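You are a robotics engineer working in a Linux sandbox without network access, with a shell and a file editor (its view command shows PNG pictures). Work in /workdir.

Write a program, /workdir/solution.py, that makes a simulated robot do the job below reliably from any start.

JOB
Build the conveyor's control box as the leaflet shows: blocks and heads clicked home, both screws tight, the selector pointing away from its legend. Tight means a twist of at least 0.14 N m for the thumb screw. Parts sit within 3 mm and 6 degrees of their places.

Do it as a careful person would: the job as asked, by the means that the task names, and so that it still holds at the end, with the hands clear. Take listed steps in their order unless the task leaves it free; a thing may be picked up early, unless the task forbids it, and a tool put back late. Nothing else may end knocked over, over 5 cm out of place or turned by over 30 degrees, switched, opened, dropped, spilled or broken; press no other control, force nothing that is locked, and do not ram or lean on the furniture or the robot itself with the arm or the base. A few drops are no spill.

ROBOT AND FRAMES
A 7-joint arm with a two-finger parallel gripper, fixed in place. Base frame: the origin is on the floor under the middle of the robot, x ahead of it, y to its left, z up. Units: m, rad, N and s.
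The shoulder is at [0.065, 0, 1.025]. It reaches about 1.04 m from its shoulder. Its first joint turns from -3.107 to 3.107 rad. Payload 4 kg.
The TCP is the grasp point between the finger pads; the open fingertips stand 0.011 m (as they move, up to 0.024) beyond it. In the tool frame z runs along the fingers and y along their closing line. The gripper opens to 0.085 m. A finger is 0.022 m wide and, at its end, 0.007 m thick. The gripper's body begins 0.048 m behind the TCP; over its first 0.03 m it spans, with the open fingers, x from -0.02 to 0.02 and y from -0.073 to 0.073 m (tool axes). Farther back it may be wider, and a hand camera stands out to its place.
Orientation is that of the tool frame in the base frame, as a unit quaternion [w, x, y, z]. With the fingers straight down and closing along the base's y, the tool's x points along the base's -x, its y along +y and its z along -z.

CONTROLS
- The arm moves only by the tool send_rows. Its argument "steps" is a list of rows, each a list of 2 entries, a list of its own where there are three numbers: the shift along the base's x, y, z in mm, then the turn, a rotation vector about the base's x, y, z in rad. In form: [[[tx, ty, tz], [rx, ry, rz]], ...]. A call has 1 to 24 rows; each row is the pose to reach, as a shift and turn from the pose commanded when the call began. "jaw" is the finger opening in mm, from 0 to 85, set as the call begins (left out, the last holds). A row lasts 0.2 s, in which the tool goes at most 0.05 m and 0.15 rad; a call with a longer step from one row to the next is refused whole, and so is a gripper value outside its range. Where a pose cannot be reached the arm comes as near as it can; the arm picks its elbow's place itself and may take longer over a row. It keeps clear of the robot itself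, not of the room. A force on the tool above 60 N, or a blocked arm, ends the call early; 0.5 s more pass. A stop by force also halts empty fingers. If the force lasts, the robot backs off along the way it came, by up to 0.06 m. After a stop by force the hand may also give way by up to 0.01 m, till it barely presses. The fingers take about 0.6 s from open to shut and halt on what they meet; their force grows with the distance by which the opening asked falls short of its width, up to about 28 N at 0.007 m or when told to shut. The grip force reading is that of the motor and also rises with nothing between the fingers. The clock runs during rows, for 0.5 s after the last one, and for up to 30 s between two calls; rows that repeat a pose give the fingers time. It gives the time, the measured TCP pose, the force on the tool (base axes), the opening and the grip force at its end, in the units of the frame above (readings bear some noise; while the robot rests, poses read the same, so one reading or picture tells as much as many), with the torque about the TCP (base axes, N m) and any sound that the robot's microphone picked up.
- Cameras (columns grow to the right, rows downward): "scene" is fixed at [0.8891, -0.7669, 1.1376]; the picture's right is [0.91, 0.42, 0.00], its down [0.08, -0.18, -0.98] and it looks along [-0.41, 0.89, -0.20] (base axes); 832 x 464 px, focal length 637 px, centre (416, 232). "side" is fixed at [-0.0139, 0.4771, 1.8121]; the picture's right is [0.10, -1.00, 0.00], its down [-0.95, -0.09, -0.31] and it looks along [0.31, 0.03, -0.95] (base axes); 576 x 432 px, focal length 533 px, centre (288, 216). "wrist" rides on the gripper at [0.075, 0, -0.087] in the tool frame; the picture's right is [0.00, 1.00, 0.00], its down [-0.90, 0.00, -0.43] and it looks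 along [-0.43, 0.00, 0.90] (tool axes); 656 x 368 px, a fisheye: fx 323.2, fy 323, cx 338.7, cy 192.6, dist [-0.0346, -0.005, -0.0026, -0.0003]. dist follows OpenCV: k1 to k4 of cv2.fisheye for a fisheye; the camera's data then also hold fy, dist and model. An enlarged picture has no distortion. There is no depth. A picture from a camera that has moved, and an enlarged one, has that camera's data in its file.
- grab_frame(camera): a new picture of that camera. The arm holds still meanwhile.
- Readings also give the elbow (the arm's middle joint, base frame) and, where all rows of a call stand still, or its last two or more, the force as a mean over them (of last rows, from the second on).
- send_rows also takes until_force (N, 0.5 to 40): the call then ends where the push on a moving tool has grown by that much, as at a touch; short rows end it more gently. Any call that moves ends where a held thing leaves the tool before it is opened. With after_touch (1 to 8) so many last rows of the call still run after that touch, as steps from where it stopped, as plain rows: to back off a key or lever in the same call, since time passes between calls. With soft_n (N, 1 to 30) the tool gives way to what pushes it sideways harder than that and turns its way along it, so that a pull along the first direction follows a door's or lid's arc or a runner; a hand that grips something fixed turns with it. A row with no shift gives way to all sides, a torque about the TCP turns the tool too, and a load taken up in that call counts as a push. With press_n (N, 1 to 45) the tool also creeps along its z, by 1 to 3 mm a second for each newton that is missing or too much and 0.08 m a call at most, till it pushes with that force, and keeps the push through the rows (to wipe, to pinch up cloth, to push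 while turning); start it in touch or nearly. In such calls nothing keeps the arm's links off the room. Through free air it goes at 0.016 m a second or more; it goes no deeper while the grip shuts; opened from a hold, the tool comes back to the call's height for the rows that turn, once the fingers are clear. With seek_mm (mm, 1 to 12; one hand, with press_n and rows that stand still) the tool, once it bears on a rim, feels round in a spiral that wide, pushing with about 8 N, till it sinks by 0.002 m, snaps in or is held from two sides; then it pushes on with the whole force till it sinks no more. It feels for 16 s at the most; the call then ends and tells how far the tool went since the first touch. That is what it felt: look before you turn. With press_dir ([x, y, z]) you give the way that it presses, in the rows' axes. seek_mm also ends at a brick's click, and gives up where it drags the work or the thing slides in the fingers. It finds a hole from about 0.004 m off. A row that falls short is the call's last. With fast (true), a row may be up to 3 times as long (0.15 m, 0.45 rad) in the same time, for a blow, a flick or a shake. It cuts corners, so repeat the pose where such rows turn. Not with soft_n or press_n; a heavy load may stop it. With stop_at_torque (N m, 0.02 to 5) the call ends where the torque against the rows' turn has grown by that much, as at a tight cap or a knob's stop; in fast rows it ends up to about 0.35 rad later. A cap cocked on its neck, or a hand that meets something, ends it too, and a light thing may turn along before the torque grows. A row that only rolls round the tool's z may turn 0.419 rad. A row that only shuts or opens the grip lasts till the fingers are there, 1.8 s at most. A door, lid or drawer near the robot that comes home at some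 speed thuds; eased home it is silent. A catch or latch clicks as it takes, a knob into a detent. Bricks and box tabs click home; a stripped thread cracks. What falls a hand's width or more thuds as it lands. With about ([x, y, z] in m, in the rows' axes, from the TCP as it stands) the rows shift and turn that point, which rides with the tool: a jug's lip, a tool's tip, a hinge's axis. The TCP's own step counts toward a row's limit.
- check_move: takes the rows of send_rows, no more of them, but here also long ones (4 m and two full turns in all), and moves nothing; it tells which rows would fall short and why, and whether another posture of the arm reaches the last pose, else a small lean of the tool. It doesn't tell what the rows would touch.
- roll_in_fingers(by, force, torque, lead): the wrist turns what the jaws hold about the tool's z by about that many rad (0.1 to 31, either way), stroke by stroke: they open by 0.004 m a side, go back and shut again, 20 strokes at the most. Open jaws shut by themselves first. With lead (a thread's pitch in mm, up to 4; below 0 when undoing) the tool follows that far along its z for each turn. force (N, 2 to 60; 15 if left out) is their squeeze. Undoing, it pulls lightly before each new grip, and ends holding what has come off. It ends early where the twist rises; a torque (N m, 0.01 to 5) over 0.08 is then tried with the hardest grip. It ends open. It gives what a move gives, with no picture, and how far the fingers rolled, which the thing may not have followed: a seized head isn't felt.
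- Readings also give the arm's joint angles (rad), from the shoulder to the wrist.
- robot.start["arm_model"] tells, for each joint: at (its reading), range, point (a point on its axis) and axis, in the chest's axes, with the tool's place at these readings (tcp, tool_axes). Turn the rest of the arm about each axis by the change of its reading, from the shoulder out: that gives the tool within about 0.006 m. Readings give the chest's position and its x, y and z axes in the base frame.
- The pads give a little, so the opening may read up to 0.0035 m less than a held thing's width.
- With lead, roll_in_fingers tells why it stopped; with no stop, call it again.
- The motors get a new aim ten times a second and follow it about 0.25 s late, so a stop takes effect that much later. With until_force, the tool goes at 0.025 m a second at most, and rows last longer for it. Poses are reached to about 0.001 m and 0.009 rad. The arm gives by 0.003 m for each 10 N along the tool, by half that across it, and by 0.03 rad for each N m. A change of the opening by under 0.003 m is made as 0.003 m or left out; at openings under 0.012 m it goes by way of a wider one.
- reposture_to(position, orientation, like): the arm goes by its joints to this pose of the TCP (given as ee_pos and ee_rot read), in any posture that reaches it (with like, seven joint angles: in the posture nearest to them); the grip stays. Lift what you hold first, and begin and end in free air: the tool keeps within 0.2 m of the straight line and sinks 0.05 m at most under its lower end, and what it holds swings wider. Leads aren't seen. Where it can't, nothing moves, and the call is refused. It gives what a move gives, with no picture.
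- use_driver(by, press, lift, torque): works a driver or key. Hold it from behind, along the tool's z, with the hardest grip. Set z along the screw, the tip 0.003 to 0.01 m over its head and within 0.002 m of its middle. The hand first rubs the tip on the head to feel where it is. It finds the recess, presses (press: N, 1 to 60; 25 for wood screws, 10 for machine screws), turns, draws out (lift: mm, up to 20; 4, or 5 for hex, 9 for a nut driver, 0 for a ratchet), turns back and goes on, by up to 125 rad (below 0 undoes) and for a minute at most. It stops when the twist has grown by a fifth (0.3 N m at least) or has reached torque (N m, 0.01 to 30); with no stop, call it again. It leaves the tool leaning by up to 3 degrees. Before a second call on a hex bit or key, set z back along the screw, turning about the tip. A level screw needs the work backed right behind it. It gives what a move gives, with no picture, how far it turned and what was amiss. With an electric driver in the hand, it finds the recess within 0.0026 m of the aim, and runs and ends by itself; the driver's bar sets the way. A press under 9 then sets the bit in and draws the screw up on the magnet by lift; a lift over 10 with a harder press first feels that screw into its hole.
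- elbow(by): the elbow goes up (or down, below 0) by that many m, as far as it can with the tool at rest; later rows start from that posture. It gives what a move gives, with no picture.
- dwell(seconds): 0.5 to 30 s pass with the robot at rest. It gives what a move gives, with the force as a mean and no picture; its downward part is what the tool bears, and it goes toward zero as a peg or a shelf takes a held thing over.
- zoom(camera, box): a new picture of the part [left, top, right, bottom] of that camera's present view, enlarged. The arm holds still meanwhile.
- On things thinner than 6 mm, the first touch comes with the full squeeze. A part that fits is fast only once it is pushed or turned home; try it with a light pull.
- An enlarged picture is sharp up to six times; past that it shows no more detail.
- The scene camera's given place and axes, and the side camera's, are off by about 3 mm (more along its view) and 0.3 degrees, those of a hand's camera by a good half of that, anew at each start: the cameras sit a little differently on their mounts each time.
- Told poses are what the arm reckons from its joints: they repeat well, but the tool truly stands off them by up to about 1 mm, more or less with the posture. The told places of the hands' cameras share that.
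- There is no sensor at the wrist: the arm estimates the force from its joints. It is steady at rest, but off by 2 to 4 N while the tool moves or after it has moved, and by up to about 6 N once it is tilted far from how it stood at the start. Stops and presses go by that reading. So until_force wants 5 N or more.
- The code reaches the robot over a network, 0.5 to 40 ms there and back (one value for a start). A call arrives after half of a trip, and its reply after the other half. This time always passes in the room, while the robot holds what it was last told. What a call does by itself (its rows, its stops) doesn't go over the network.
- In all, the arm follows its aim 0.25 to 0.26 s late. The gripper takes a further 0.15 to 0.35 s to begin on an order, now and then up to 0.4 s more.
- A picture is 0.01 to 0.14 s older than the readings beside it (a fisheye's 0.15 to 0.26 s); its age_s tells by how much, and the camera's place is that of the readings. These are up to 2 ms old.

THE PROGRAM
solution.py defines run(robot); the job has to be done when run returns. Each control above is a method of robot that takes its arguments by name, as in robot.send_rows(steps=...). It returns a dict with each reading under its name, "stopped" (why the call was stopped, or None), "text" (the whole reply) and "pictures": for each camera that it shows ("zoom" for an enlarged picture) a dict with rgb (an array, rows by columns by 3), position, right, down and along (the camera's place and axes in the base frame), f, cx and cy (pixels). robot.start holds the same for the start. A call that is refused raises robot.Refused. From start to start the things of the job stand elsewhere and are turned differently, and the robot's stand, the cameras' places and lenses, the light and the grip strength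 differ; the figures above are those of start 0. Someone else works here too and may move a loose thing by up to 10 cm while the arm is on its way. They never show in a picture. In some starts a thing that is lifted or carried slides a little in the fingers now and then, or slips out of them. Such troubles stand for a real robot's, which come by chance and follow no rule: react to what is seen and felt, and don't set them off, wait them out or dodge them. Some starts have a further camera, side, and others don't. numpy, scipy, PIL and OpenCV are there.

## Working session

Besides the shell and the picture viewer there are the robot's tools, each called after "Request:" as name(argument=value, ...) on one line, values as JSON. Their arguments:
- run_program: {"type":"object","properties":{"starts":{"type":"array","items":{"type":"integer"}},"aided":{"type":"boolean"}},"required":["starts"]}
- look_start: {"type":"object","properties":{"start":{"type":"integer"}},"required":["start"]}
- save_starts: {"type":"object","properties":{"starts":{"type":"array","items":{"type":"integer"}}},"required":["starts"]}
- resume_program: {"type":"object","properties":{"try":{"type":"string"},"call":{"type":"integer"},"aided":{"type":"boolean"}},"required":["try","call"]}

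Start 0 reads:
clock: 0.0
ee_pos: [0.0401, 0.3742, 1.0864]
ee_rot: [0.0, 0.001, 1.0, 0.001]
ft_force: [0.0, 0.0, 0.0]
wrist_torque: [0.0, 0.0, 0.0]
finger_gap: 0.0853
grasp_force: 0.1
joint angles: [1.623, 0.15, 0.003, 1.562, 0.0, 1.426, 1.52]
elbow: [0.0619, 0.0632, 1.4409]
chest position: [-0.0, -0.0, 1.0247]
chest axes: [[1.0, -0.0002, 0.0], [0.0002, 1.0, 0.0], [0.0, 0.0, 1.0]]
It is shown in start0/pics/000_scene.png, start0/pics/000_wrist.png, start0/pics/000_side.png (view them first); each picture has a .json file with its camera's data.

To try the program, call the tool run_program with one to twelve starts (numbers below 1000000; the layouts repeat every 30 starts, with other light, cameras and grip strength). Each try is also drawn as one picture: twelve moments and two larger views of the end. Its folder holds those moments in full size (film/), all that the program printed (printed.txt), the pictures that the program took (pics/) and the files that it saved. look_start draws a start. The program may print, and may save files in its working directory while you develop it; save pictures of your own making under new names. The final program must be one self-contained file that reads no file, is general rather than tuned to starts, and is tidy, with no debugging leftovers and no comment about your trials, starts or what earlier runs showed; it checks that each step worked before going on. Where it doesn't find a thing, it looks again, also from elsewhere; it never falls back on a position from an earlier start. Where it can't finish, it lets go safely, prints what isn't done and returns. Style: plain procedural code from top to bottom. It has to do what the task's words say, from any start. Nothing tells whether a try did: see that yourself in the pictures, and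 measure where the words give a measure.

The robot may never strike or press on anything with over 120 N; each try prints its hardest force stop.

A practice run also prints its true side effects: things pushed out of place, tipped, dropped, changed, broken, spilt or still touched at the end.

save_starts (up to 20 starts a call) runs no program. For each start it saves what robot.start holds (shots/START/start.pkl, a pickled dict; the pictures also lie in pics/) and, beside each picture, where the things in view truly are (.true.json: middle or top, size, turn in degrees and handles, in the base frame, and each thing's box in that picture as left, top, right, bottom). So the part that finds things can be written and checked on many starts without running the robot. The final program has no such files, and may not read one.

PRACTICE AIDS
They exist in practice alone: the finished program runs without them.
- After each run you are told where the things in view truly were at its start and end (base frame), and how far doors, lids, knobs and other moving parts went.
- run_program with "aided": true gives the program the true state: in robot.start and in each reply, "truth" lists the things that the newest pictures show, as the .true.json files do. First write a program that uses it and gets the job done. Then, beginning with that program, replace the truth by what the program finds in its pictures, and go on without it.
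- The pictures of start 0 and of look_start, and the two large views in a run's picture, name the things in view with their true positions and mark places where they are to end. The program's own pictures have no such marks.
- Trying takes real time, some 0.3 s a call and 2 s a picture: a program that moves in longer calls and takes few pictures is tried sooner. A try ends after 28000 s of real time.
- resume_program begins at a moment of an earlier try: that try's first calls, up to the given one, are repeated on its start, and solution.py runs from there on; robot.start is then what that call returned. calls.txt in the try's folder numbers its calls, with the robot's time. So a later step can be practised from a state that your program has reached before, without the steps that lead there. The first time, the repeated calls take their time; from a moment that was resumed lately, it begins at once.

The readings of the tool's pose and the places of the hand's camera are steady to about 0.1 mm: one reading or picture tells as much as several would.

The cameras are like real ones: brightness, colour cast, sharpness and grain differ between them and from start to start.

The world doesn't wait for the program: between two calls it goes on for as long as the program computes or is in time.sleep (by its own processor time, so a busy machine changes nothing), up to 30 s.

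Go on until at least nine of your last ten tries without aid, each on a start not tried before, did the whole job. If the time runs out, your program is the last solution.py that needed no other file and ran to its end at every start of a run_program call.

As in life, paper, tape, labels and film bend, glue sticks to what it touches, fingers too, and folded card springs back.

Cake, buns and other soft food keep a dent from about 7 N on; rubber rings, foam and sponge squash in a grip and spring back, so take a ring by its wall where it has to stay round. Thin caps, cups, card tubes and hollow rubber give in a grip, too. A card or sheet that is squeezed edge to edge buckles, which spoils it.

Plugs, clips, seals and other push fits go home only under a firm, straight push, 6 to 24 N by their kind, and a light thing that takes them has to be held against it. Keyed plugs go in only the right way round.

```bash
cd /workdir; ls -laR . | head -50; for f in start0/pics/*.json; do echo $f; cat $f; echo; done; nproc; python3 -c "import cv2, numpy, scipy; print(cv2.__version__, numpy.__version__, scipy.__version__)"
```

```text
.:
total 16
drwxr-xr-x  4 agent agent 4096 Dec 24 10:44 .
drwxr-xr-x 22 root  root  4096 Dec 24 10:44 ..
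drwxr-xr-x  2 agent agent 4096 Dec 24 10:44 pics
drwxr-xr-x  3 agent agent 4096 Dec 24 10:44 start0

./pics:
total 8
drwxr-xr-x 2 agent agent 4096 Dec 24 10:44 .
drwxr-xr-x 4 agent agent 4096 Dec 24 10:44 ..

./start0:
total 12
drwxr-xr-x 3 agent agent 4096 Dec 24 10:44 .
drwxr-xr-x 4 agent agent 4096 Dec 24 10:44 ..
drwxr-xr-x 2 agent agent 4096 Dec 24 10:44 pics

./start0/pics:
total 1132
drwxr-xr-x 2 agent agent   4096 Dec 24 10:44 .
drwxr-xr-x 3 agent agent   4096 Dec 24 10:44 ..
-rw-r--r-- 1 agent agent    197 Jan  1  1970 000_scene.json
-rw-r--r-- 1 agent agent 425055 Jan  1  1970 000_scene.png
-rw-r--r-- 1 agent agent    197 Jan  1  1970 000_side.json
-rw-r--r-- 1 agent agent 385965 Jan  1  1970 000_side.png
-rw-r--r-- 1 agent agent    274 Jan  1  1970 000_wrist.json
-rw-r--r-- 1 agent agent 321819 Jan  1  1970 000_wrist.png
start0/pics/000_scene.json
{"position": [0.8891, -0.7669, 1.1376], "right": [0.9086, 0.4176, 0.0], "down": [0.0845, -0.1839, -0.9793], "along": [-0.409, 0.8898, -0.2024], "f": 637.4, "cx": 416.0, "cy": 232.0, "age_s": 0.042}
start0/pics/000_side.json
{"position": [-0.0139, 0.4771, 1.8121], "right": [0.097, -0.9953, 0.0], "down": [-0.9471, -0.0923, -0.3075], "along": [0.306, 0.0298, -0.9516], "f": 533.4, "cx": 288.0, "cy": 216.0, "age_s": 0.042}
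start0/pics/000_wrist.json
{"position": [-0.0353, 0.3749, 1.1746], "right": [0.0005, 1.0, 0.0015], "down": [0.9024, -0.0011, 0.4308], "along": [0.4308, 0.0011, -0.9024], "f": 323.2, "cx": 338.7, "cy": 192.6, "fy": 323.0, "dist": [-0.0346, -0.005, -0.0026, -0.0003], "model": "fisheye", "age_s": 0.193}
2
4.12.0 2.3.5 1.16.1
```

View /workdir/start0/pics/000_scene.png

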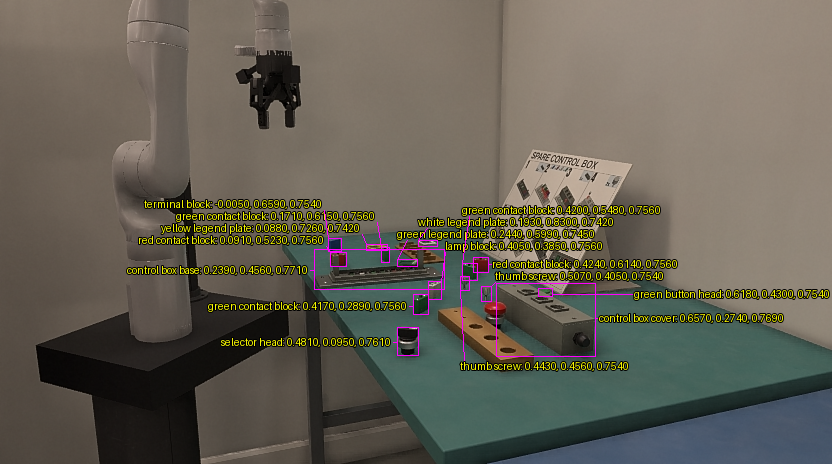

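View /workdir/start0/pics/000_wrist.png

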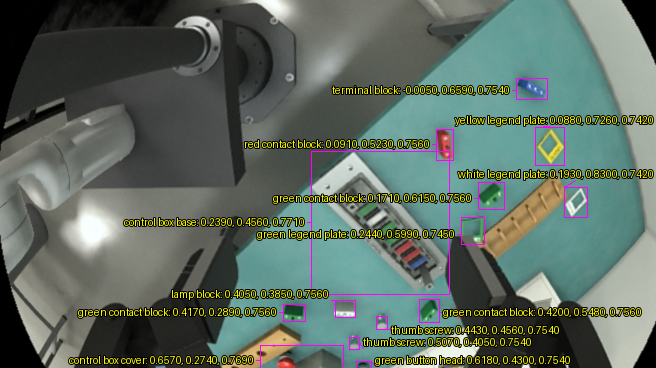

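View /workdir/start0/pics/000_side.png

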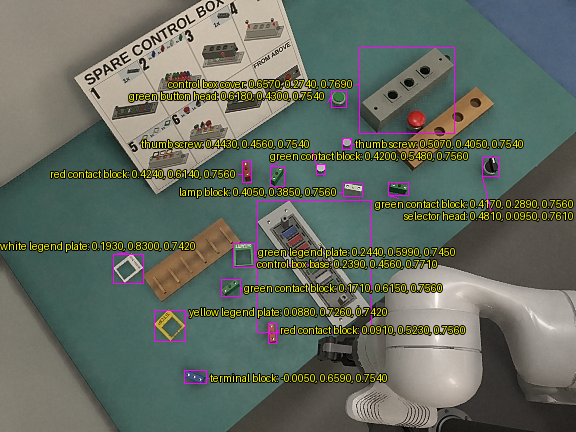

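Request:
save_starts(starts=[0,1,2,3,4,5,6,7,8,9,10,11,12,13,14,15,16,17,18,19])

```text
shots/0: start.pkl, pics/000_scene.true.json, pics/000_wrist.true.json, pics/000_side.true.json
shots/1: start.pkl, pics/000_scene.true.json, pics/000_wrist.true.json, pics/000_side.true.json
shots/2: start.pkl, pics/000_scene.true.json, pics/000_wrist.true.json, pics/000_side.true.json
shots/3: start.pkl, pics/000_scene.true.json, pics/000_wrist.true.json, pics/000_side.true.json
shots/4: start.pkl, pics/000_scene.true.json, pics/000_wrist.true.json, pics/000_side.true.json
shots/5: start.pkl, pics/000_scene.true.json, pics/000_wrist.true.json, pics/000_side.true.json
shots/6: start.pkl, pics/000_scene.true.json, pics/000_wrist.true.json, pics/000_side.true.json
shots/7: start.pkl, pics/000_scene.true.json, pics/000_wrist.true.json, pics/000_side.true.json
shots/8: start.pkl, pics/000_scene.true.json, pics/000_wrist.true.json, pics/000_side.true.json
shots/9: start.pkl, pics/000_scene.true.json, pics/000_wrist.true.json, pics/000_side.true.json
shots/10: start.pkl, pics/000_scene.true.json, pics/000_wrist.true.json, pics/000_side.true.json
shots/11: start.pkl, pics/000_scene.true.json, pics/000_wrist.true.json, pics/000_side.true.json
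shots/12: start.pkl, pics/000_scene.true.json, pics/000_wrist.true.json, pics/000_side.true.json
shots/13: start.pkl, pics/000_scene.true.json, pics/000_wrist.true.json, pics/000_side.true.json
shots/14: start.pkl, pics/000_scene.true.json, pics/000_wrist.true.json, pics/000_side.true.json
shots/15: start.pkl, pics/000_scene.true.json, pics/000_wrist.true.json, pics/000_side.true.json
shots/16: start.pkl, pics/000_scene.true.json, pics/000_wrist.true.json, pics/000_side.true.json
shots/17: start.pkl, pics/000_scene.true.json, pics/000_wrist.true.json, pics/000_side.true.json
shots/18: start.pkl, pics/000_scene.true.json, pics/000_wrist.true.json, pics/000_side.true.json
shots/19: start.pkl, pics/000_scene.true.json, pics/000_wrist.true.json, pics/000_side.true.json
```

Request:
save_starts(starts=[20,21,22,23,24,25,26,27,28,29])

```text
shots/20: start.pkl, pics/000_scene.true.json, pics/000_wrist.true.json, pics/000_side.true.json
shots/21: start.pkl, pics/000_scene.true.json, pics/000_wrist.true.json, pics/000_side.true.json
shots/22: start.pkl, pics/000_scene.true.json, pics/000_wrist.true.json, pics/000_side.true.json
shots/23: start.pkl, pics/000_scene.true.json, pics/000_wrist.true.json, pics/000_side.true.json
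shots/24: start.pkl, pics/000_scene.true.json, pics/000_wrist.true.json, pics/000_side.true.json
shots/25: start.pkl, pics/000_scene.true.json, pics/000_wrist.true.json, pics/000_side.true.json
shots/26: start.pkl, pics/000_scene.true.json, pics/000_wrist.true.json, pics/000_side.true.json
shots/27: start.pkl, pics/000_scene.true.json, pics/000_wrist.true.json, pics/000_side.true.json
shots/28: start.pkl, pics/000_scene.true.json, pics/000_wrist.true.json, pics/000_side.true.json
shots/29: start.pkl, pics/000_scene.true.json, pics/000_wrist.true.json, pics/000_side.true.json
```

```bash
cd /workdir; ls -R shots/0; cat shots/0/pics/000_side.true.json; python3 -c "
import pickle
d=pickle.load(open('shots/0/start.pkl','rb'))
for k,v in d.items():
    if k=='pictures':
        for c,p in v.items(): print(c,{a:(b if a!='rgb' else b.shape) for a,b in p.items()})
    else: print(k,v)
"
```

```text
shots/0:
pics
start.pkl

shots/0/pics:
000_scene.json
000_scene.png
000_scene.true.json
000_side.json
000_side.png
000_side.true.json
000_wrist.json
000_wrist.png
000_wrist.true.json
{"time_s": 0.0, "things": [{"name": "control box base", "centre": [0.239, 0.456, 0.771], "size": [0.28, 0.084, 0.062], "yaw": 41.0, "tilt": 0, "foot_top_z": [0.74, 0.802], "box": [257, 200, 371, 332]}, {"name": "control box cover", "centre": [0.657, 0.274, 0.769], "size": [0.242, 0.06, 0.058], "yaw": -45.0, "tilt": 0, "foot_top_z": [0.74, 0.798], "box": [359, 47, 454, 133]}, {"name": "green legend plate", "centre": [0.244, 0.599, 0.745], "size": [0.04, 0.047, 0.004], "yaw": 100.0, "tilt": 5, "foot_top_z": [0.74, 0.75], "box": [233, 243, 254, 267]}, {"name": "white legend plate", "centre": [0.193, 0.83, 0.742], "size": [0.04, 0.047, 0.004], "yaw": 47.0, "tilt": 0, "foot_top_z": [0.74, 0.744], "box": [113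, 254, 143, 283]}, {"name": "yellow legend plate", "centre": [0.088, 0.726, 0.742], "size": [0.04, 0.047, 0.004], "yaw": 143.0, "tilt": 0, "foot_top_z": [0.74, 0.744], "box": [154, 310, 185, 341]}, {"name": "green contact block", "centre": [0.171, 0.615, 0.756], "size": [0.012, 0.036, 0.033], "yaw": -136.0, "tilt": 0, "foot_top_z": [0.74, 0.773], "box": [221, 279, 240, 296]}, {"name": "lamp block", "centre": [0.405, 0.385, 0.756], "size": [0.012, 0.036, 0.033], "yaw": -6.0, "tilt": 0, "foot_top_z": [0.74, 0.773], "box": [343, 183, 362, 196]}, {"name": "green contact block", "centre": [0.42, 0.548, 0.756], "size": [0.012, 0.036, 0.033], "yaw": -117.0, "tilt": 0, "foot_top_z": [0.74, 0.773], "box": [270, 166, 284, 186]}, {"name": "green contact block", "centre": [0.417, 0.289, 0.756], "size": [0.012, 0.036, 0.033], "yaw": 173.0, "tilt": 0, "foot_top_z": [0.74, 0.773], "box": [388, 182, 408, 195]}, {"name": "red contact block", "centre": [0.424, 0.614, 0.756], "size": [0.012, 0.036, 0.033], "yaw": 107.0, "tilt": 0, "foot_top_z": [0.74, 0.773], "box": [242, 161, 251, 182]}, {"name": "red contact block", "centre": [0.091, 0.523, 0.756], "size": [0.012, 0.036, 0.033], "yaw": -76.0, "tilt": 0, "foot_top_z": [0.74, 0.773], "box": [268, 323, 276, 343]}, {"name": "terminal block", "centre": [-0.005, 0.659, 0.754], "size": [0.012, 0.036, 0.028], "yaw": 165.0, "tilt": 0, "foot_top_z": [0.74, 0.768], "box": [184, 370, 206, 383]}, {"name": "thumb screw", "centre": [0.507, 0.405, 0.754], "size": [0.019, 0.019, 0.028], "yaw": -68.0, "tilt": 0, "foot_top_z": [0.74, 0.768], "box": [342, 138, 351, 149]}, {"name": "thumb screw", "centre": [0.443, 0.456, 0.754], "size": [0.019, 0.019, 0.028], "yaw": 73.0, "tilt": 0, "foot_top_z": [0.74, 0.768], "box": [316, 164, 325, 174]}, {"name": "green button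 head", "centre": [0.618, 0.43, 0.754], "size": [0.033, 0.033, 0.028], "yaw": 82.0, "tilt": 0, "foot_top_z": [0.74, 0.768], "box": [331, 91, 346, 107]}, {"name": "selector head", "centre": [0.481, 0.095, 0.761], "size": [0.033, 0.033, 0.042], "yaw": -77.0, "tilt": 0, "foot_top_z": [0.74, 0.782], "box": [482, 157, 499, 176]}]}stopped None
text clock: 0.0
ee_pos: [0.0401, 0.3742, 1.0864]
ee_rot: [0.0, 0.001, 1.0, 0.001]
ft_force: [0.0, 0.0, 0.0]
wrist_torque: [0.0, 0.0, 0.0]
finger_gap: 0.0853
grasp_force: 0.1
joint angles: [1.623, 0.15, 0.003, 1.562, 0.0, 1.426, 1.52]
elbow: [0.0619, 0.0632, 1.4409]
chest position: [-0.0, -0.0, 1.0247]
chest axes: [[1.0, -0.0002, 0.0], [0.0002, 1.0, 0.0], [0.0, 0.0, 1.0]]
clock 0.0
ee_pos [0.0401, 0.3742, 1.0864]
ee_rot [0.0, 0.001, 1.0, 0.001]
ft_force [0.0, 0.0, 0.0]
wrist_torque [0.0, 0.0, 0.0]
finger_gap 0.0853
grasp_force 0.1
joint angles [1.623, 0.15, 0.003, 1.562, 0.0, 1.426, 1.52]
elbow [0.0619, 0.0632, 1.4409]
chest position [-0.0, -0.0, 1.0247]
chest axes [[1.0, -0.0002, 0.0], [0.0002, 1.0, 0.0], [0.0, 0.0, 1.0]]
scene {'position': array([ 0.8891, -0.7669,  1.1376]), 'right': array([0.9086, 0.4176, 0.    ]), 'down': array([ 0.0845, -0.1839, -0.9793]), 'along': array([-0.409 ,  0.8898, -0.2024]), 'f': 637.4, 'cx': 416.0, 'cy': 232.0, 'age_s': 0.042, 'rgb': (464, 832, 3)}
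wrist {'position': array([-0.0353,  0.3749,  1.1746]), 'right': array([5.0e-04, 1.0e+00, 1.5e-03]), 'down': array([ 0.9024, -0.0011,  0.4308]), 'along': array([ 0.4308,  0.0011, -0.9024]), 'f': 323.2, 'cx': 338.7, 'cy': 192.6, 'fy': 323.0, 'dist': array([-0.0346, -0.005 , -0.0026, -0.0003]), 'model': 'fisheye', 'age_s': 0.193, 'rgb': (368, 656, 3)}
side {'position': array([-0.0139,  0.4771,  1.8121]), 'right': array([ 0.097 , -0.9953,  0.    ]), 'down': array([-0.9471, -0.0923, -0.3075]), 'along': array([ 0.306 ,  0.0298, -0.9516]), 'f': 533.4, 'cx': 288.0, 'cy': 216.0, 'age_s': 0.042, 'rgb': (432, 576, 3)}
arm_model {'at': [1.62263, 0.15062, 0.00279, 1.56294, -0.00035, 1.42681, 1.52088], 'range': [[-3.05433, 3.05433], [-2.19911, 2.19911], [-3.05433, 3.05433], [0.03491, 2.53073], [-3.05433, 3.05433], [-2.04204, 2.04204], [-3.05433, 3.05433]], 'point': [[0.06, 0.0, -0.1284], [0.0654, 0.0003, 0.0], [0.0701, 0.0321, 0.208], [0.0621, 0.0634, 0.416], [0.0456, 0.2691, 0.3863], [0.0403, 0.3738, 0.3713], [0.0401, 0.374, 0.2038]], 'axis': [[0.0, 0.0, 1.0], [-0.9987, -0.0519, 0.0], [0.0078, -0.1499, -0.9887], [-0.9988, -0.0491, -0.0004], [0.0485, -0.9886, 0.1423], [-0.9988, -0.049, 0.0], [0.0001, -0.0012, 1.0]], 'slides': [False, False, False, False, False, False, False], 'tcp': [0.0401, 0.3742, 0.0618], 'tool_axes': [[-1.0, 0.0008, 0.0001], [0.0008, 1.0, 0.0012], [-0.0001, 0.0012, -1.0]]}
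```

```bash
cd /workdir; python3 -c "
import cv2, numpy as np, pickle
for g in range(3):
    ims=[]
    for s in range(g*12,min(30,g*12+12)):
        d=pickle.load(open(f'shots/{s}/start.pkl','rb'))
        if 'side' in d['pictures']:
            im=d['pictures']['side']['rgb'][:,:,::-1].copy()
        else: im=np.zeros((432,576,3),np.uint8)
        im=cv2.resize(im,(500,375))
        cv2.putText(im,str(s),(5,25),0,1,(0,255,255),2)
        ims.append(im)
    while len(ims)<12: ims.append(np.zeros_like(ims[0]))
    cv2.imwrite(f'pics/side_{g}.png',np.vstack([np.hstack(ims[i*4:i*4+4]) for i in range(3)]))
for s in range(30):
    d=pickle.load(open(f'shots/{s}/start.pkl','rb'))
    print(s,d['ee_pos'],d['ee_rot'],d['chest position'],list(d['pictures']),d['pictures']['scene']['position'],d['pictures']['scene']['rgb'].shape, d['pictures']['wrist']['f'])
"
```

```text
0 [0.0401, 0.3742, 1.0864] [0.0, 0.001, 1.0, 0.001] [-0.0, -0.0, 1.0247] ['scene', 'wrist', 'side'] [ 0.8891 -0.7669  1.1376] (464, 832, 3) 323.2
1 [0.5406, -0.0576, 0.979] [0.0, 0.0, 1.0, 0.0] [0.0, 0.0, 1.0248] ['scene', 'wrist', 'side'] [-0.1175 -0.6853  1.1132] (464, 832, 3) 323.2
2 [0.3327, 0.2534, 1.0747] [0.0, 0.0, 1.0, 0.0] [0.0, -0.0001, 1.0247] ['scene', 'wrist', 'side'] [-0.0571 -1.0771  1.1312] (464, 832, 3) 323.2
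3 [0.0532, 0.4564, 1.0538] [0.001, 0.0, 1.0, 0.001] [0.0, 0.0, 1.0248] ['scene', 'wrist', 'side'] [ 0.6625 -0.4576  1.2609] (464, 832, 3) 323.2
4 [0.385, 0.3008, 1.0821] [0.0, 0.0, 1.0, 0.0] [-0.0001, -0.0, 1.0248] ['scene', 'wrist', 'side'] [ 0.1395 -0.7753  1.0724] (464, 832, 3) 323.2
5 [0.4513, 0.0887, 1.0495] [0.0, 0.0, 1.0, -0.002] [0.0001, -0.0001, 1.0249] ['scene', 'wrist', 'side'] [ 0.5081 -0.5747  1.0902] (464, 832, 3) 323.2
6 [0.3767, 0.264, 1.0154] [0.0, 0.0, 1.0, 0.0] [-0.0, -0.0001, 1.0249] ['scene', 'wrist', 'side'] [ 0.5059 -0.9199  1.3139] (464, 832, 3) 323.2
7 [0.0023, 0.4303, 1.0013] [0.0, 0.0, 1.0, 0.0] [-0.0001, -0.0, 1.0251] ['scene', 'wrist', 'side'] [ 0.9498 -0.3338  1.2211] (464, 832, 3) 323.2
8 [0.4524, -0.2942, 1.0709] [0.0, 0.0, 1.0, 0.001] [0.0001, -0.0, 1.0249] ['scene', 'wrist', 'side'] [-0.069  -1.0218  1.186 ] (464, 832, 3) 323.2
9 [0.4537, 0.1821, 1.0361] [0.0, 0.0, 1.0, -0.001] [0.0001, 0.0, 1.0248] ['scene', 'wrist', 'side'] [ 0.5799 -0.7409  1.3215] (464, 832, 3) 323.2
10 [0.4255, 0.1622, 1.0756] [0.0, -0.001, 1.0, -0.001] [0.0, -0.0002, 1.0247] ['scene', 'wrist', 'side'] [ 0.339  -0.5025  1.0862] (464, 832, 3) 323.2
11 [0.4181, 0.1912, 1.0596] [0.0, 0.0, 1.0, 0.0] [-0.0, -0.0001, 1.0249] ['scene', 'wrist', 'side'] [ 0.8181 -0.8306  1.3551] (464, 832, 3) 323.2
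12 [0.2185, 0.4049, 1.0767] [0.0, 0.0, 1.0, 0.0] [0.0001, 0.0, 1.0246] ['scene', 'wrist', 'side'] [ 0.3279 -0.5752  1.1632] (464, 832, 3) 323.2
13 [0.372, 0.2709, 1.012] [0.0, 0.001, 1.0, 0.0] [0.0001, 0.0001, 1.0249] ['scene', 'wrist', 'side'] [-0.0938 -0.8008  1.2226] (464, 832, 3) 323.2
14 [0.4747, -0.2645, 1.0282] [0.001, 0.0, 1.0, 0.0] [0.0, -0.0, 1.0248] ['scene', 'wrist', 'side'] [ 0.123  -0.7866  1.2081] (464, 832, 3) 323.2
15 [0.4837, 0.2468, 1.0432] [0.0, 0.0, 1.0, 0.0] [-0.0001, 0.0001, 1.0247] ['scene', 'wrist', 'side'] [ 0.6305 -0.5663  1.1933] (464, 832, 3) 323.2
16 [0.3337, 0.3163, 1.0019] [0.0, 0.0, 1.0, 0.0] [0.0001, -0.0001, 1.0249] ['scene', 'wrist', 'side'] [ 0.5714 -0.397   1.1359] (464, 832, 3) 323.2
17 [0.2002, 0.4139, 1.0807] [0.0, 0.0, 1.0, 0.0] [-0.0001, 0.0001, 1.0249] ['scene', 'wrist', 'side'] [ 0.6966 -0.6128  1.1165] (464, 832, 3) 323.2
18 [0.438, 0.2124, 1.0059] [0.001, 0.0, 1.0, 0.0] [0.0001, -0.0001, 1.0248] ['scene', 'wrist', 'side'] [ 0.9818 -0.6348  1.3295] (464, 832, 3) 323.2
19 [0.3988, 0.1741, 1.0504] [0.0, 0.0, 1.0, 0.0] [0.0001, -0.0, 1.0248] ['scene', 'wrist', 'side'] [ 0.5312 -0.545   1.1958] (464, 832, 3) 323.2
20 [0.1057, 0.4473, 1.0581] [0.0, 0.0, 1.0, 0.0] [0.0002, -0.0001, 1.0246] ['scene', 'wrist', 'side'] [ 0.4473 -0.6047  1.2777] (464, 832, 3) 323.2
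21 [0.4913, -0.2327, 0.9849] [-0.002, -0.004, 1.0, 0.0] [0.0, 0.0001, 1.0249] ['scene', 'wrist', 'side'] [ 0.0633 -0.715   1.2653] (464, 832, 3) 323.2
22 [0.4599, 0.0109, 1.0582] [0.0, 0.0, 1.0, 0.0] [0.0001, -0.0, 1.0246] ['scene', 'wrist', 'side'] [ 0.0377 -0.897   1.0593] (464, 832, 3) 323.2
23 [0.3593, -0.2869, 1.0761] [0.0, 0.0, 1.0, 0.0] [-0.0001, -0.0, 1.0248] ['scene', 'wrist', 'side'] [ 0.2538 -1.2141  1.2393] (464, 832, 3) 323.2
24 [0.534, -0.104, 0.9882] [0.001, 0.0, 1.0, 0.0] [0.0001, -0.0001, 1.0248] ['scene', 'wrist', 'side'] [-0.0164 -0.6575  1.099 ] (464, 832, 3) 323.2
25 [0.4582, 0.0402, 1.0555] [0.0, 0.001, 1.0, 0.0] [-0.0001, 0.0002, 1.0248] ['scene', 'wrist', 'side'] [ 0.359  -0.5781  1.1275] (464, 832, 3) 323.2
26 [0.2672, 0.4456, 0.9888] [0.0, 0.0, 1.0, 0.0] [-0.0001, -0.0002, 1.0248] ['scene', 'wrist', 'side'] [ 0.4363 -0.5629  1.2602] (464, 832, 3) 323.2
27 [0.2791, 0.3656, 1.0425] [0.0, 0.0, 1.0, 0.0] [-0.0001, -0.0001, 1.0247] ['scene', 'wrist', 'side'] [-0.1093 -0.6143  1.2958] (464, 832, 3) 323.2
28 [0.0884, 0.4509, 1.0516] [0.001, 0.0, 1.0, 0.001] [-0.0002, 0.0001, 1.0248] ['scene', 'wrist', 'side'] [ 0.5967 -0.9049  1.3969] (464, 832, 3) 323.2
29 [0.4442, 0.2614, 1.0608] [0.0, 0.0, 1.0, 0.0] [-0.0001, -0.0, 1.0247] ['scene', 'wrist', 'side'] [ 0.4841 -0.8601  1.4495] (464, 832, 3) 323.2
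```

View /workdir/pics/side_0.png

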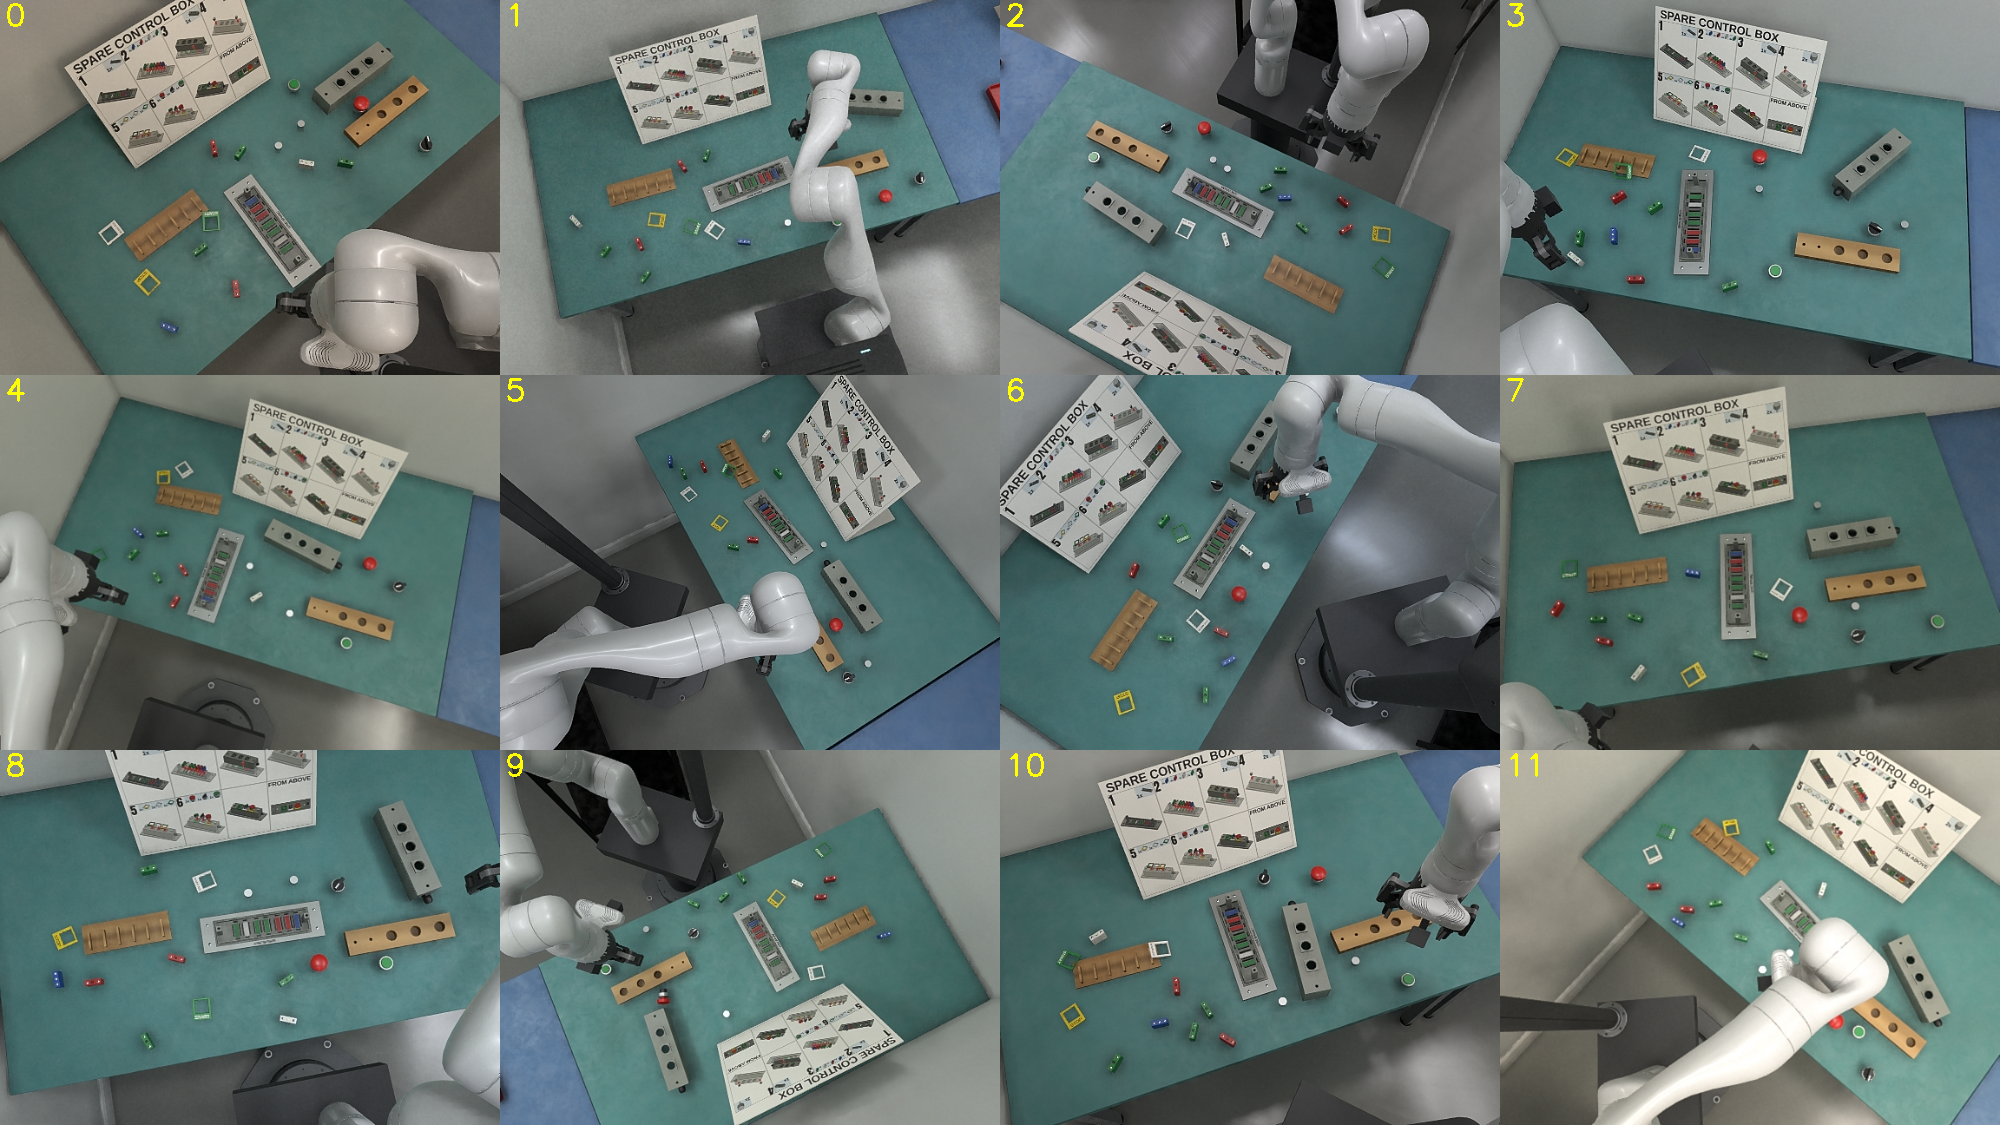

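View /workdir/pics/side_1.png

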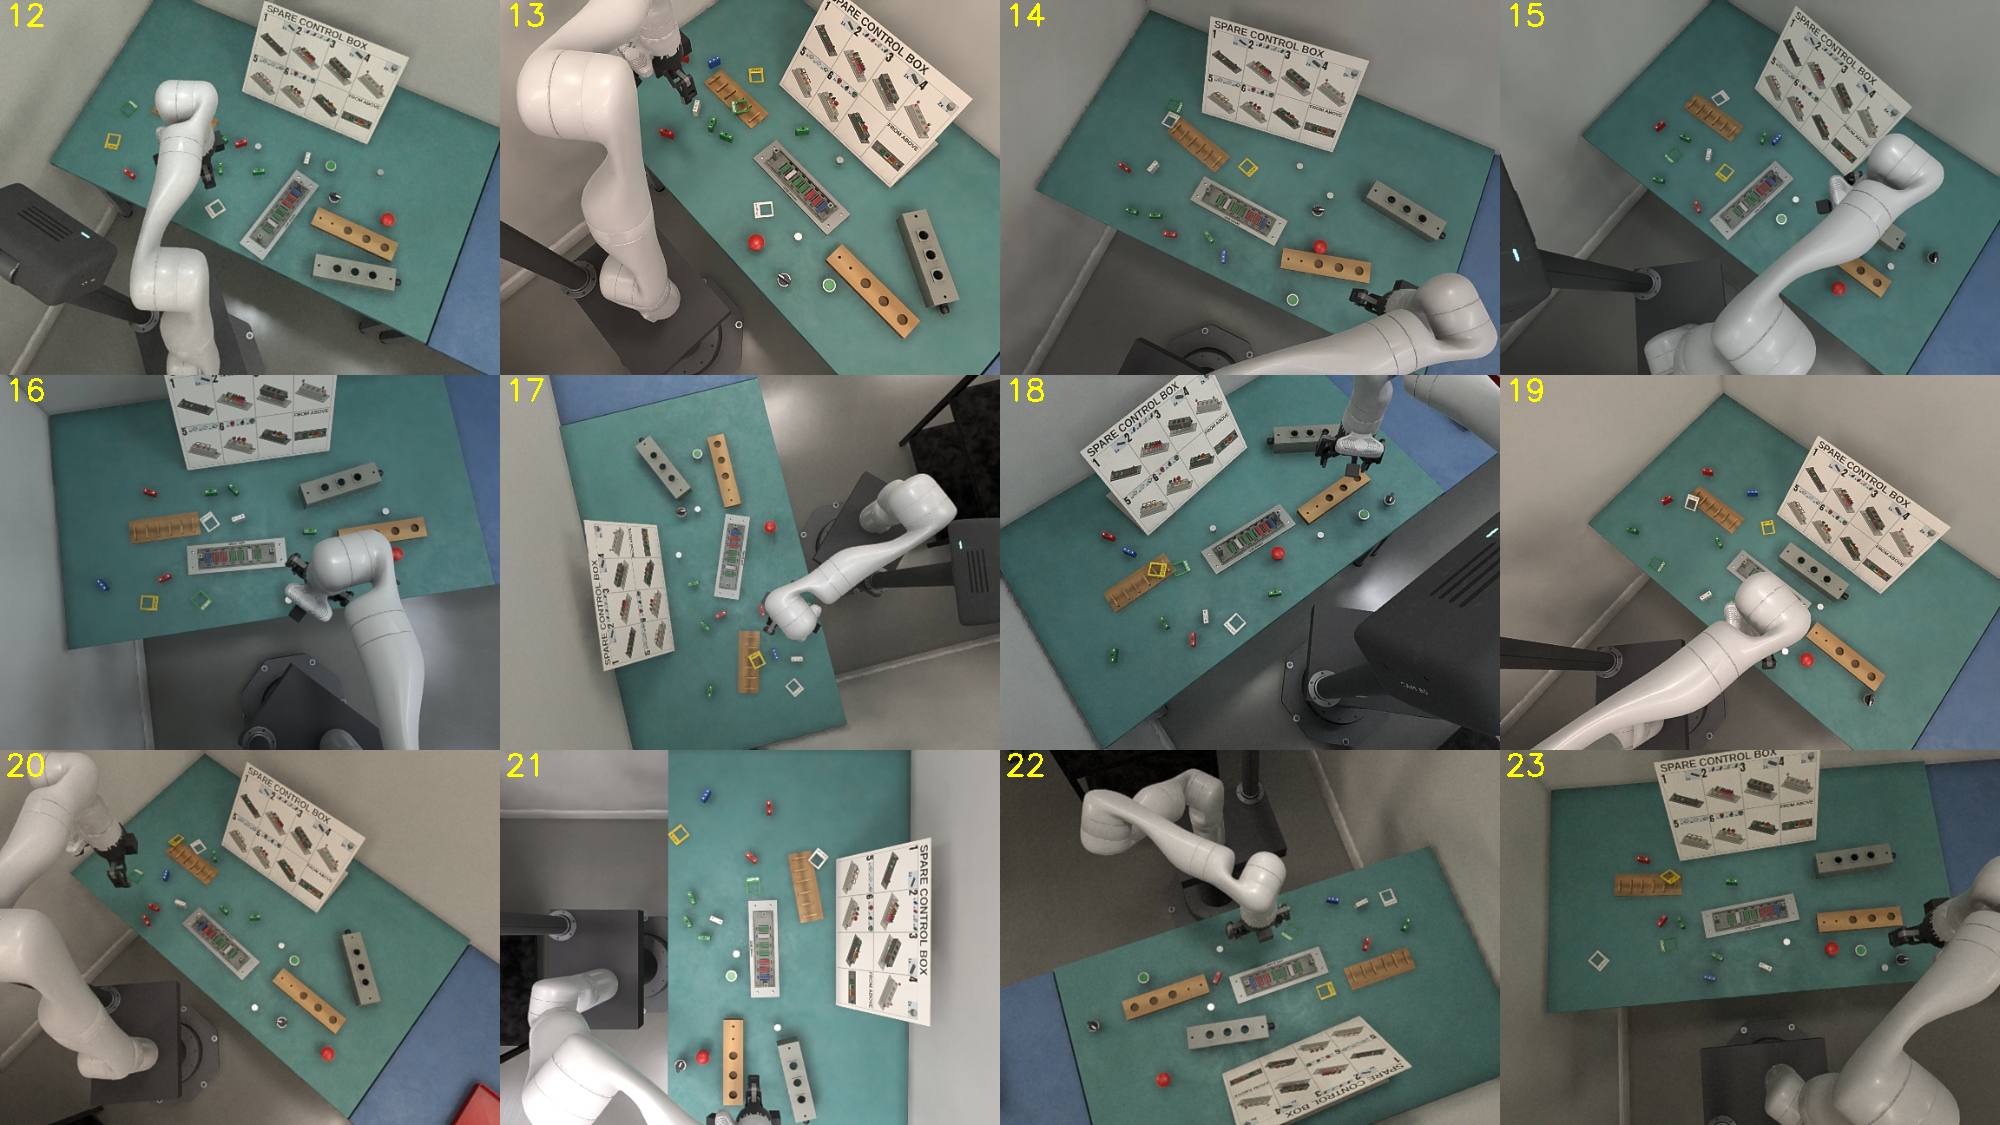

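```bash
cd /workdir; python3 -c "
import json,glob,collections
for s in range(30):
    T={}
    for c in ['scene','wrist','side']:
        for t in json.load(open(f'shots/{s}/pics/000_{c}.true.json'))['things']:
            T[(t['name'],tuple(t['centre']))]=t
    base=[t for t in T.values() if t['name']=='control box base']
    print(s,len(T),[(b['centre'],b['yaw']) for b in base],[(t['name'],t['tilt'],t['foot_top_z']) for t in T.values() if t['tilt']>0])
    if s==0:
        for t in T.values(): print(t)
names=collections.Counter()
for s in range(30):
    for c in ['scene','wrist','side']:
        for t in json.load(open(f'shots/{s}/pics/000_{c}.true.json'))['things']:
            names[(t['name'],tuple(t['size']),tuple(t.keys()))]+=1
for k,v in names.items(): print(k,v)
"
```

```text
0 16 [([0.239, 0.456, 0.771], 41.0)] [('green legend plate', 5, [0.74, 0.75])]
{'name': 'control box base', 'centre': [0.239, 0.456, 0.771], 'size': [0.28, 0.084, 0.062], 'yaw': 41.0, 'tilt': 0, 'foot_top_z': [0.74, 0.802], 'box': [257, 200, 371, 332]}
{'name': 'control box cover', 'centre': [0.657, 0.274, 0.769], 'size': [0.242, 0.06, 0.058], 'yaw': -45.0, 'tilt': 0, 'foot_top_z': [0.74, 0.798], 'box': [359, 47, 454, 133]}
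{'name': 'green legend plate', 'centre': [0.244, 0.599, 0.745], 'size': [0.04, 0.047, 0.004], 'yaw': 100.0, 'tilt': 5, 'foot_top_z': [0.74, 0.75], 'box': [233, 243, 254, 267]}
{'name': 'white legend plate', 'centre': [0.193, 0.83, 0.742], 'size': [0.04, 0.047, 0.004], 'yaw': 47.0, 'tilt': 0, 'foot_top_z': [0.74, 0.744], 'box': [113, 254, 143, 283]}
{'name': 'yellow legend plate', 'centre': [0.088, 0.726, 0.742], 'size': [0.04, 0.047, 0.004], 'yaw': 143.0, 'tilt': 0, 'foot_top_z': [0.74, 0.744], 'box': [154, 310, 185, 341]}
{'name': 'green contact block', 'centre': [0.171, 0.615, 0.756], 'size': [0.012, 0.036, 0.033], 'yaw': -136.0, 'tilt': 0, 'foot_top_z': [0.74, 0.773], 'box': [221, 279, 240, 296]}
{'name': 'lamp block', 'centre': [0.405, 0.385, 0.756], 'size': [0.012, 0.036, 0.033], 'yaw': -6.0, 'tilt': 0, 'foot_top_z': [0.74, 0.773], 'box': [343, 183, 362, 196]}
{'name': 'green contact block', 'centre': [0.42, 0.548, 0.756], 'size': [0.012, 0.036, 0.033], 'yaw': -117.0, 'tilt': 0, 'foot_top_z': [0.74, 0.773], 'box': [270, 166, 284, 186]}
{'name': 'green contact block', 'centre': [0.417, 0.289, 0.756], 'size': [0.012, 0.036, 0.033], 'yaw': 173.0, 'tilt': 0, 'foot_top_z': [0.74, 0.773], 'box': [388, 182, 408, 195]}
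{'name': 'red contact block', 'centre': [0.424, 0.614, 0.756], 'size': [0.012, 0.036, 0.033], 'yaw': 107.0, 'tilt': 0, 'foot_top_z': [0.74, 0.773], 'box': [242, 161, 251, 182]}
{'name': 'red contact block', 'centre': [0.091, 0.523, 0.756], 'size': [0.012, 0.036, 0.033], 'yaw': -76.0, 'tilt': 0, 'foot_top_z': [0.74, 0.773], 'box': [268, 323, 276, 343]}
{'name': 'terminal block', 'centre': [-0.005, 0.659, 0.754], 'size': [0.012, 0.036, 0.028], 'yaw': 165.0, 'tilt': 0, 'foot_top_z': [0.74, 0.768], 'box': [184, 370, 206, 383]}
{'name': 'thumb screw', 'centre': [0.507, 0.405, 0.754], 'size': [0.019, 0.019, 0.028], 'yaw': -68.0, 'tilt': 0, 'foot_top_z': [0.74, 0.768], 'box': [342, 138, 351, 149]}
{'name': 'thumb screw', 'centre': [0.443, 0.456, 0.754], 'size': [0.019, 0.019, 0.028], 'yaw': 73.0, 'tilt': 0, 'foot_top_z': [0.74, 0.768], 'box': [316, 164, 325, 174]}
{'name': 'green button head', 'centre': [0.618, 0.43, 0.754], 'size': [0.033, 0.033, 0.028], 'yaw': 82.0, 'tilt': 0, 'foot_top_z': [0.74, 0.768], 'box': [331, 91, 346, 107]}
{'name': 'selector head', 'centre': [0.481, 0.095, 0.761], 'size': [0.033, 0.033, 0.042], 'yaw': -77.0, 'tilt': 0, 'foot_top_z': [0.74, 0.782], 'box': [482, 157, 499, 176]}
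1 16 [([0.527, 0.123, 0.771], -85.0)] []
2 16 [([0.459, 0.05, 0.771], -91.0)] []
3 16 [([0.32, 0.471, 0.771], -125.0)] [('green legend plate', 36, [0.74, 0.768])]
4 16 [([0.554, 0.135, 0.771], 178.0)] [('yellow legend plate', 6, [0.74, 0.749])]
5 16 [([0.387, 0.494, 0.771], 141.0)] [('green legend plate', 22, [0.74, 0.763])]
6 16 [([0.381, 0.437, 0.771], -45.0)] []
7 16 [([0.439, 0.467, 0.771], 39.0)] []
8 16 [([0.513, 0.082, 0.771], -92.0)] []
9 16 [([0.287, 0.496, 0.771], -132.0)] []
10 16 [([0.39, 0.477, 0.771], 45.0)] [('green legend plate', 6, [0.74, 0.749]), ('white legend plate', 21, [0.74, 0.761])]
11 16 [([0.474, 0.379, 0.771], -53.0)] [('yellow legend plate', 6, [0.74, 0.75])]
12 16 [([0.394, 0.316, 0.771], 34.0)] []
13 16 [([0.505, -0.019, 0.771], -92.0)] []
14 16 [([0.595, 0.118, 0.771], -94.0)] [('white legend plate', 7, [0.74, 0.75])]
15 16 [([0.28, 0.38, 0.771], 36.0)] []
16 16 [([0.312, 0.517, 0.771], 131.0)] []
17 16 [([0.4, 0.351, 0.771], -67.0)] []
18 16 [([0.329, 0.423, 0.771], -48.0)] [('green legend plate', 7, [0.74, 0.75]), ('yellow legend plate', 1, [0.755, 0.76])]
19 16 [([0.443, 0.354, 0.771], -45.0)] [('white legend plate', 28, [0.74, 0.765])]
20 16 [([0.309, 0.329, 0.771], 132.0)] [('yellow legend plate', 26, [0.74, 0.761])]
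21 16 [([0.525, 0.104, 0.771], -88.0)] [('white legend plate', 6, [0.74, 0.751])]
22 16 [([0.531, 0.057, 0.771], -90.0)] []
23 16 [([0.53, 0.045, 0.771], -83.0)] [('yellow legend plate', 26, [0.74, 0.77])]
24 16 [([0.502, 0.11, 0.771], -89.0)] []
25 16 [([0.504, 0.57, 0.771], -54.0)] []
26 16 [([0.421, 0.53, 0.771], 142.0)] [('thumb screw', 180, [0.74, 0.768])]
27 16 [([0.537, 0.088, 0.771], -92.0)] []
28 16 [([0.398, 0.414, 0.771], -134.0)] [('yellow legend plate', 18, [0.74, 0.762])]
29 16 [([0.386, 0.361, 0.771], -49.0)] []
('control box base', (0.28, 0.084, 0.062), ('name', 'centre', 'size', 'yaw', 'tilt', 'foot_top_z', 'box')) 90
('control box cover', (0.242, 0.06, 0.058), ('name', 'centre', 'size', 'yaw', 'tilt', 'foot_top_z', 'box')) 88
('green legend plate', (0.04, 0.047, 0.004), ('name', 'centre', 'size', 'yaw', 'tilt', 'foot_top_z', 'box')) 87
('white legend plate', (0.04, 0.047, 0.004), ('name', 'centre', 'size', 'yaw', 'tilt', 'foot_top_z', 'box')) 90
('yellow legend plate', (0.04, 0.047, 0.004), ('name', 'centre', 'size', 'yaw', 'tilt', 'foot_top_z', 'box')) 89
('green contact block', (0.012, 0.036, 0.033), ('name', 'centre', 'size', 'yaw', 'tilt', 'foot_top_z', 'box')) 257
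('lamp block', (0.012, 0.036, 0.033), ('name', 'centre', 'size', 'yaw', 'tilt', 'foot_top_z', 'box')) 88
('red contact block', (0.012, 0.036, 0.033), ('name', 'centre', 'size', 'yaw', 'tilt', 'foot_top_z', 'box')) 175
('terminal block', (0.012, 0.036, 0.028), ('name', 'centre', 'size', 'yaw', 'tilt', 'foot_top_z', 'box')) 86
('thumb screw', (0.019, 0.019, 0.028), ('name', 'centre', 'size', 'yaw', 'tilt', 'foot_top_z', 'box')) 175
('green button head', (0.033, 0.033, 0.028), ('name', 'centre', 'size', 'yaw', 'tilt', 'foot_top_z', 'box')) 82
('selector head', (0.033, 0.033, 0.042), ('name', 'centre', 'size', 'yaw', 'tilt', 'foot_top_z', 'box')) 87
('red contact block', (0.012, 0.036, 0.033), ('name', 'centre', 'size', 'yaw', 'tilt', 'foot_top_z')) 5
('selector head', (0.033, 0.033, 0.042), ('name', 'centre', 'size', 'yaw', 'tilt', 'foot_top_z')) 3
('green contact block', (0.012, 0.036, 0.033), ('name', 'centre', 'size', 'yaw', 'tilt', 'foot_top_z')) 13
('thumb screw', (0.019, 0.019, 0.028), ('name', 'centre', 'size', 'yaw', 'tilt', 'foot_top_z')) 5
('control box cover', (0.242, 0.06, 0.058), ('name', 'centre', 'size', 'yaw', 'tilt', 'foot_top_z')) 2
('lamp block', (0.012, 0.036, 0.033), ('name', 'centre', 'size', 'yaw', 'tilt', 'foot_top_z')) 2
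('terminal block', (0.012, 0.036, 0.028), ('name', 'centre', 'size', 'yaw', 'tilt', 'foot_top_z')) 4
('green button head', (0.033, 0.033, 0.028), ('name', 'centre', 'size', 'yaw', 'tilt', 'foot_top_z')) 8
('green legend plate', (0.04, 0.047, 0.004), ('name', 'centre', 'size', 'yaw', 'tilt', 'foot_top_z')) 3
('yellow legend plate', (0.04, 0.047, 0.004), ('name', 'centre', 'size', 'yaw', 'tilt', 'foot_top_z')) 1
```

```bash
mkdir -p /workdir/dev; cd /workdir; cat > dev/lib0.py <<'EOF'
import numpy as np, cv2, pickle, time
from scipy.spatial.transform import Rotation as Rot

def quat2R(q):
    return Rot.from_quat([q[1],q[2],q[3],q[0]]).as_matrix()
def R2quat(R):
    q=Rot.from_matrix(R).as_quat(); return [float(q[3]),float(q[0]),float(q[1]),float(q[2])]
def Rz(a): return Rot.from_rotvec([0,0,a]).as_matrix()
DOWN=np.diag([-1.,1,-1])
class S: pass
def init(robot):
    S.robot=robot; S.last=robot.start
    S.p=np.array(robot.start['ee_pos']); S.R=quat2R(robot.start['ee_rot']); S.n=0
def goto(p,R,jaw=None,step=0.045,rstep=0.14,hold=0,**kw):
    p=np.array(p,float)
    while True:
        d=p-S.p; rv=Rot.from_matrix(R@S.R.T).as_rotvec()
        n=max(1,int(np.ceil(max(np.linalg.norm(d)/step,np.linalg.norm(rv)/rstep))))
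        m=min(n,24-hold)
        rows=[[list(map(float,d*1000*(i+1)/n)),list(map(float,rv*(i+1)/n))] for i in range(m)]
        if m==n: rows+= [rows[-1]]*hold
        a=dict(kw)
        if jaw is not None: a['jaw']=jaw
        r=S.robot.send_rows(steps=rows,**a); S.last=r
        S.p=S.p+d*m/n; S.R=Rot.from_rotvec(rv*m/n).as_matrix()@S.R
        if r['stopped']: print('STOP',r['stopped']); return r
        if m==n: return r
def save(name,r):
    pickle.dump({k:v for k,v in r.items()},open(name+'.pkl','wb'))
EOF
cat dev/lib0.py > solution.py; cat >> solution.py <<'EOF'

def run(robot):
    init(robot)
    r=robot.zoom(camera='side',box=[60,0,320,195]); print(r['text']); print({k:(v if k!='rgb' else v.shape) for k,v in r['pictures']['zoom'].items()})
    r=robot.zoom(camera='scene',box=[490,140,650,300]); print(r['text'])
    R=Rz(np.radians(45))@DOWN
    r=goto([0.33,0.50,1.0],R); print(r['text']); print(list(r['pictures']), list(r.keys()))
    r=robot.grab_frame(camera='wrist'); print(r['text'])
    R2=Rz(np.radians(45))@Rot.from_rotvec([0,-0.5,0]).as_matrix()@DOWN
    r=goto([0.45,0.58,1.0],R2); print(r['text'])
    r=robot.grab_frame(camera='wrist')
    r=robot.zoom(camera='wrist',box=[164,92,492,276]); print(r['text']);print({k:(v if k!='rgb' else v.shape) for k,v in r['pictures']['zoom'].items()})
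EOF
```

```text
(no output)
```

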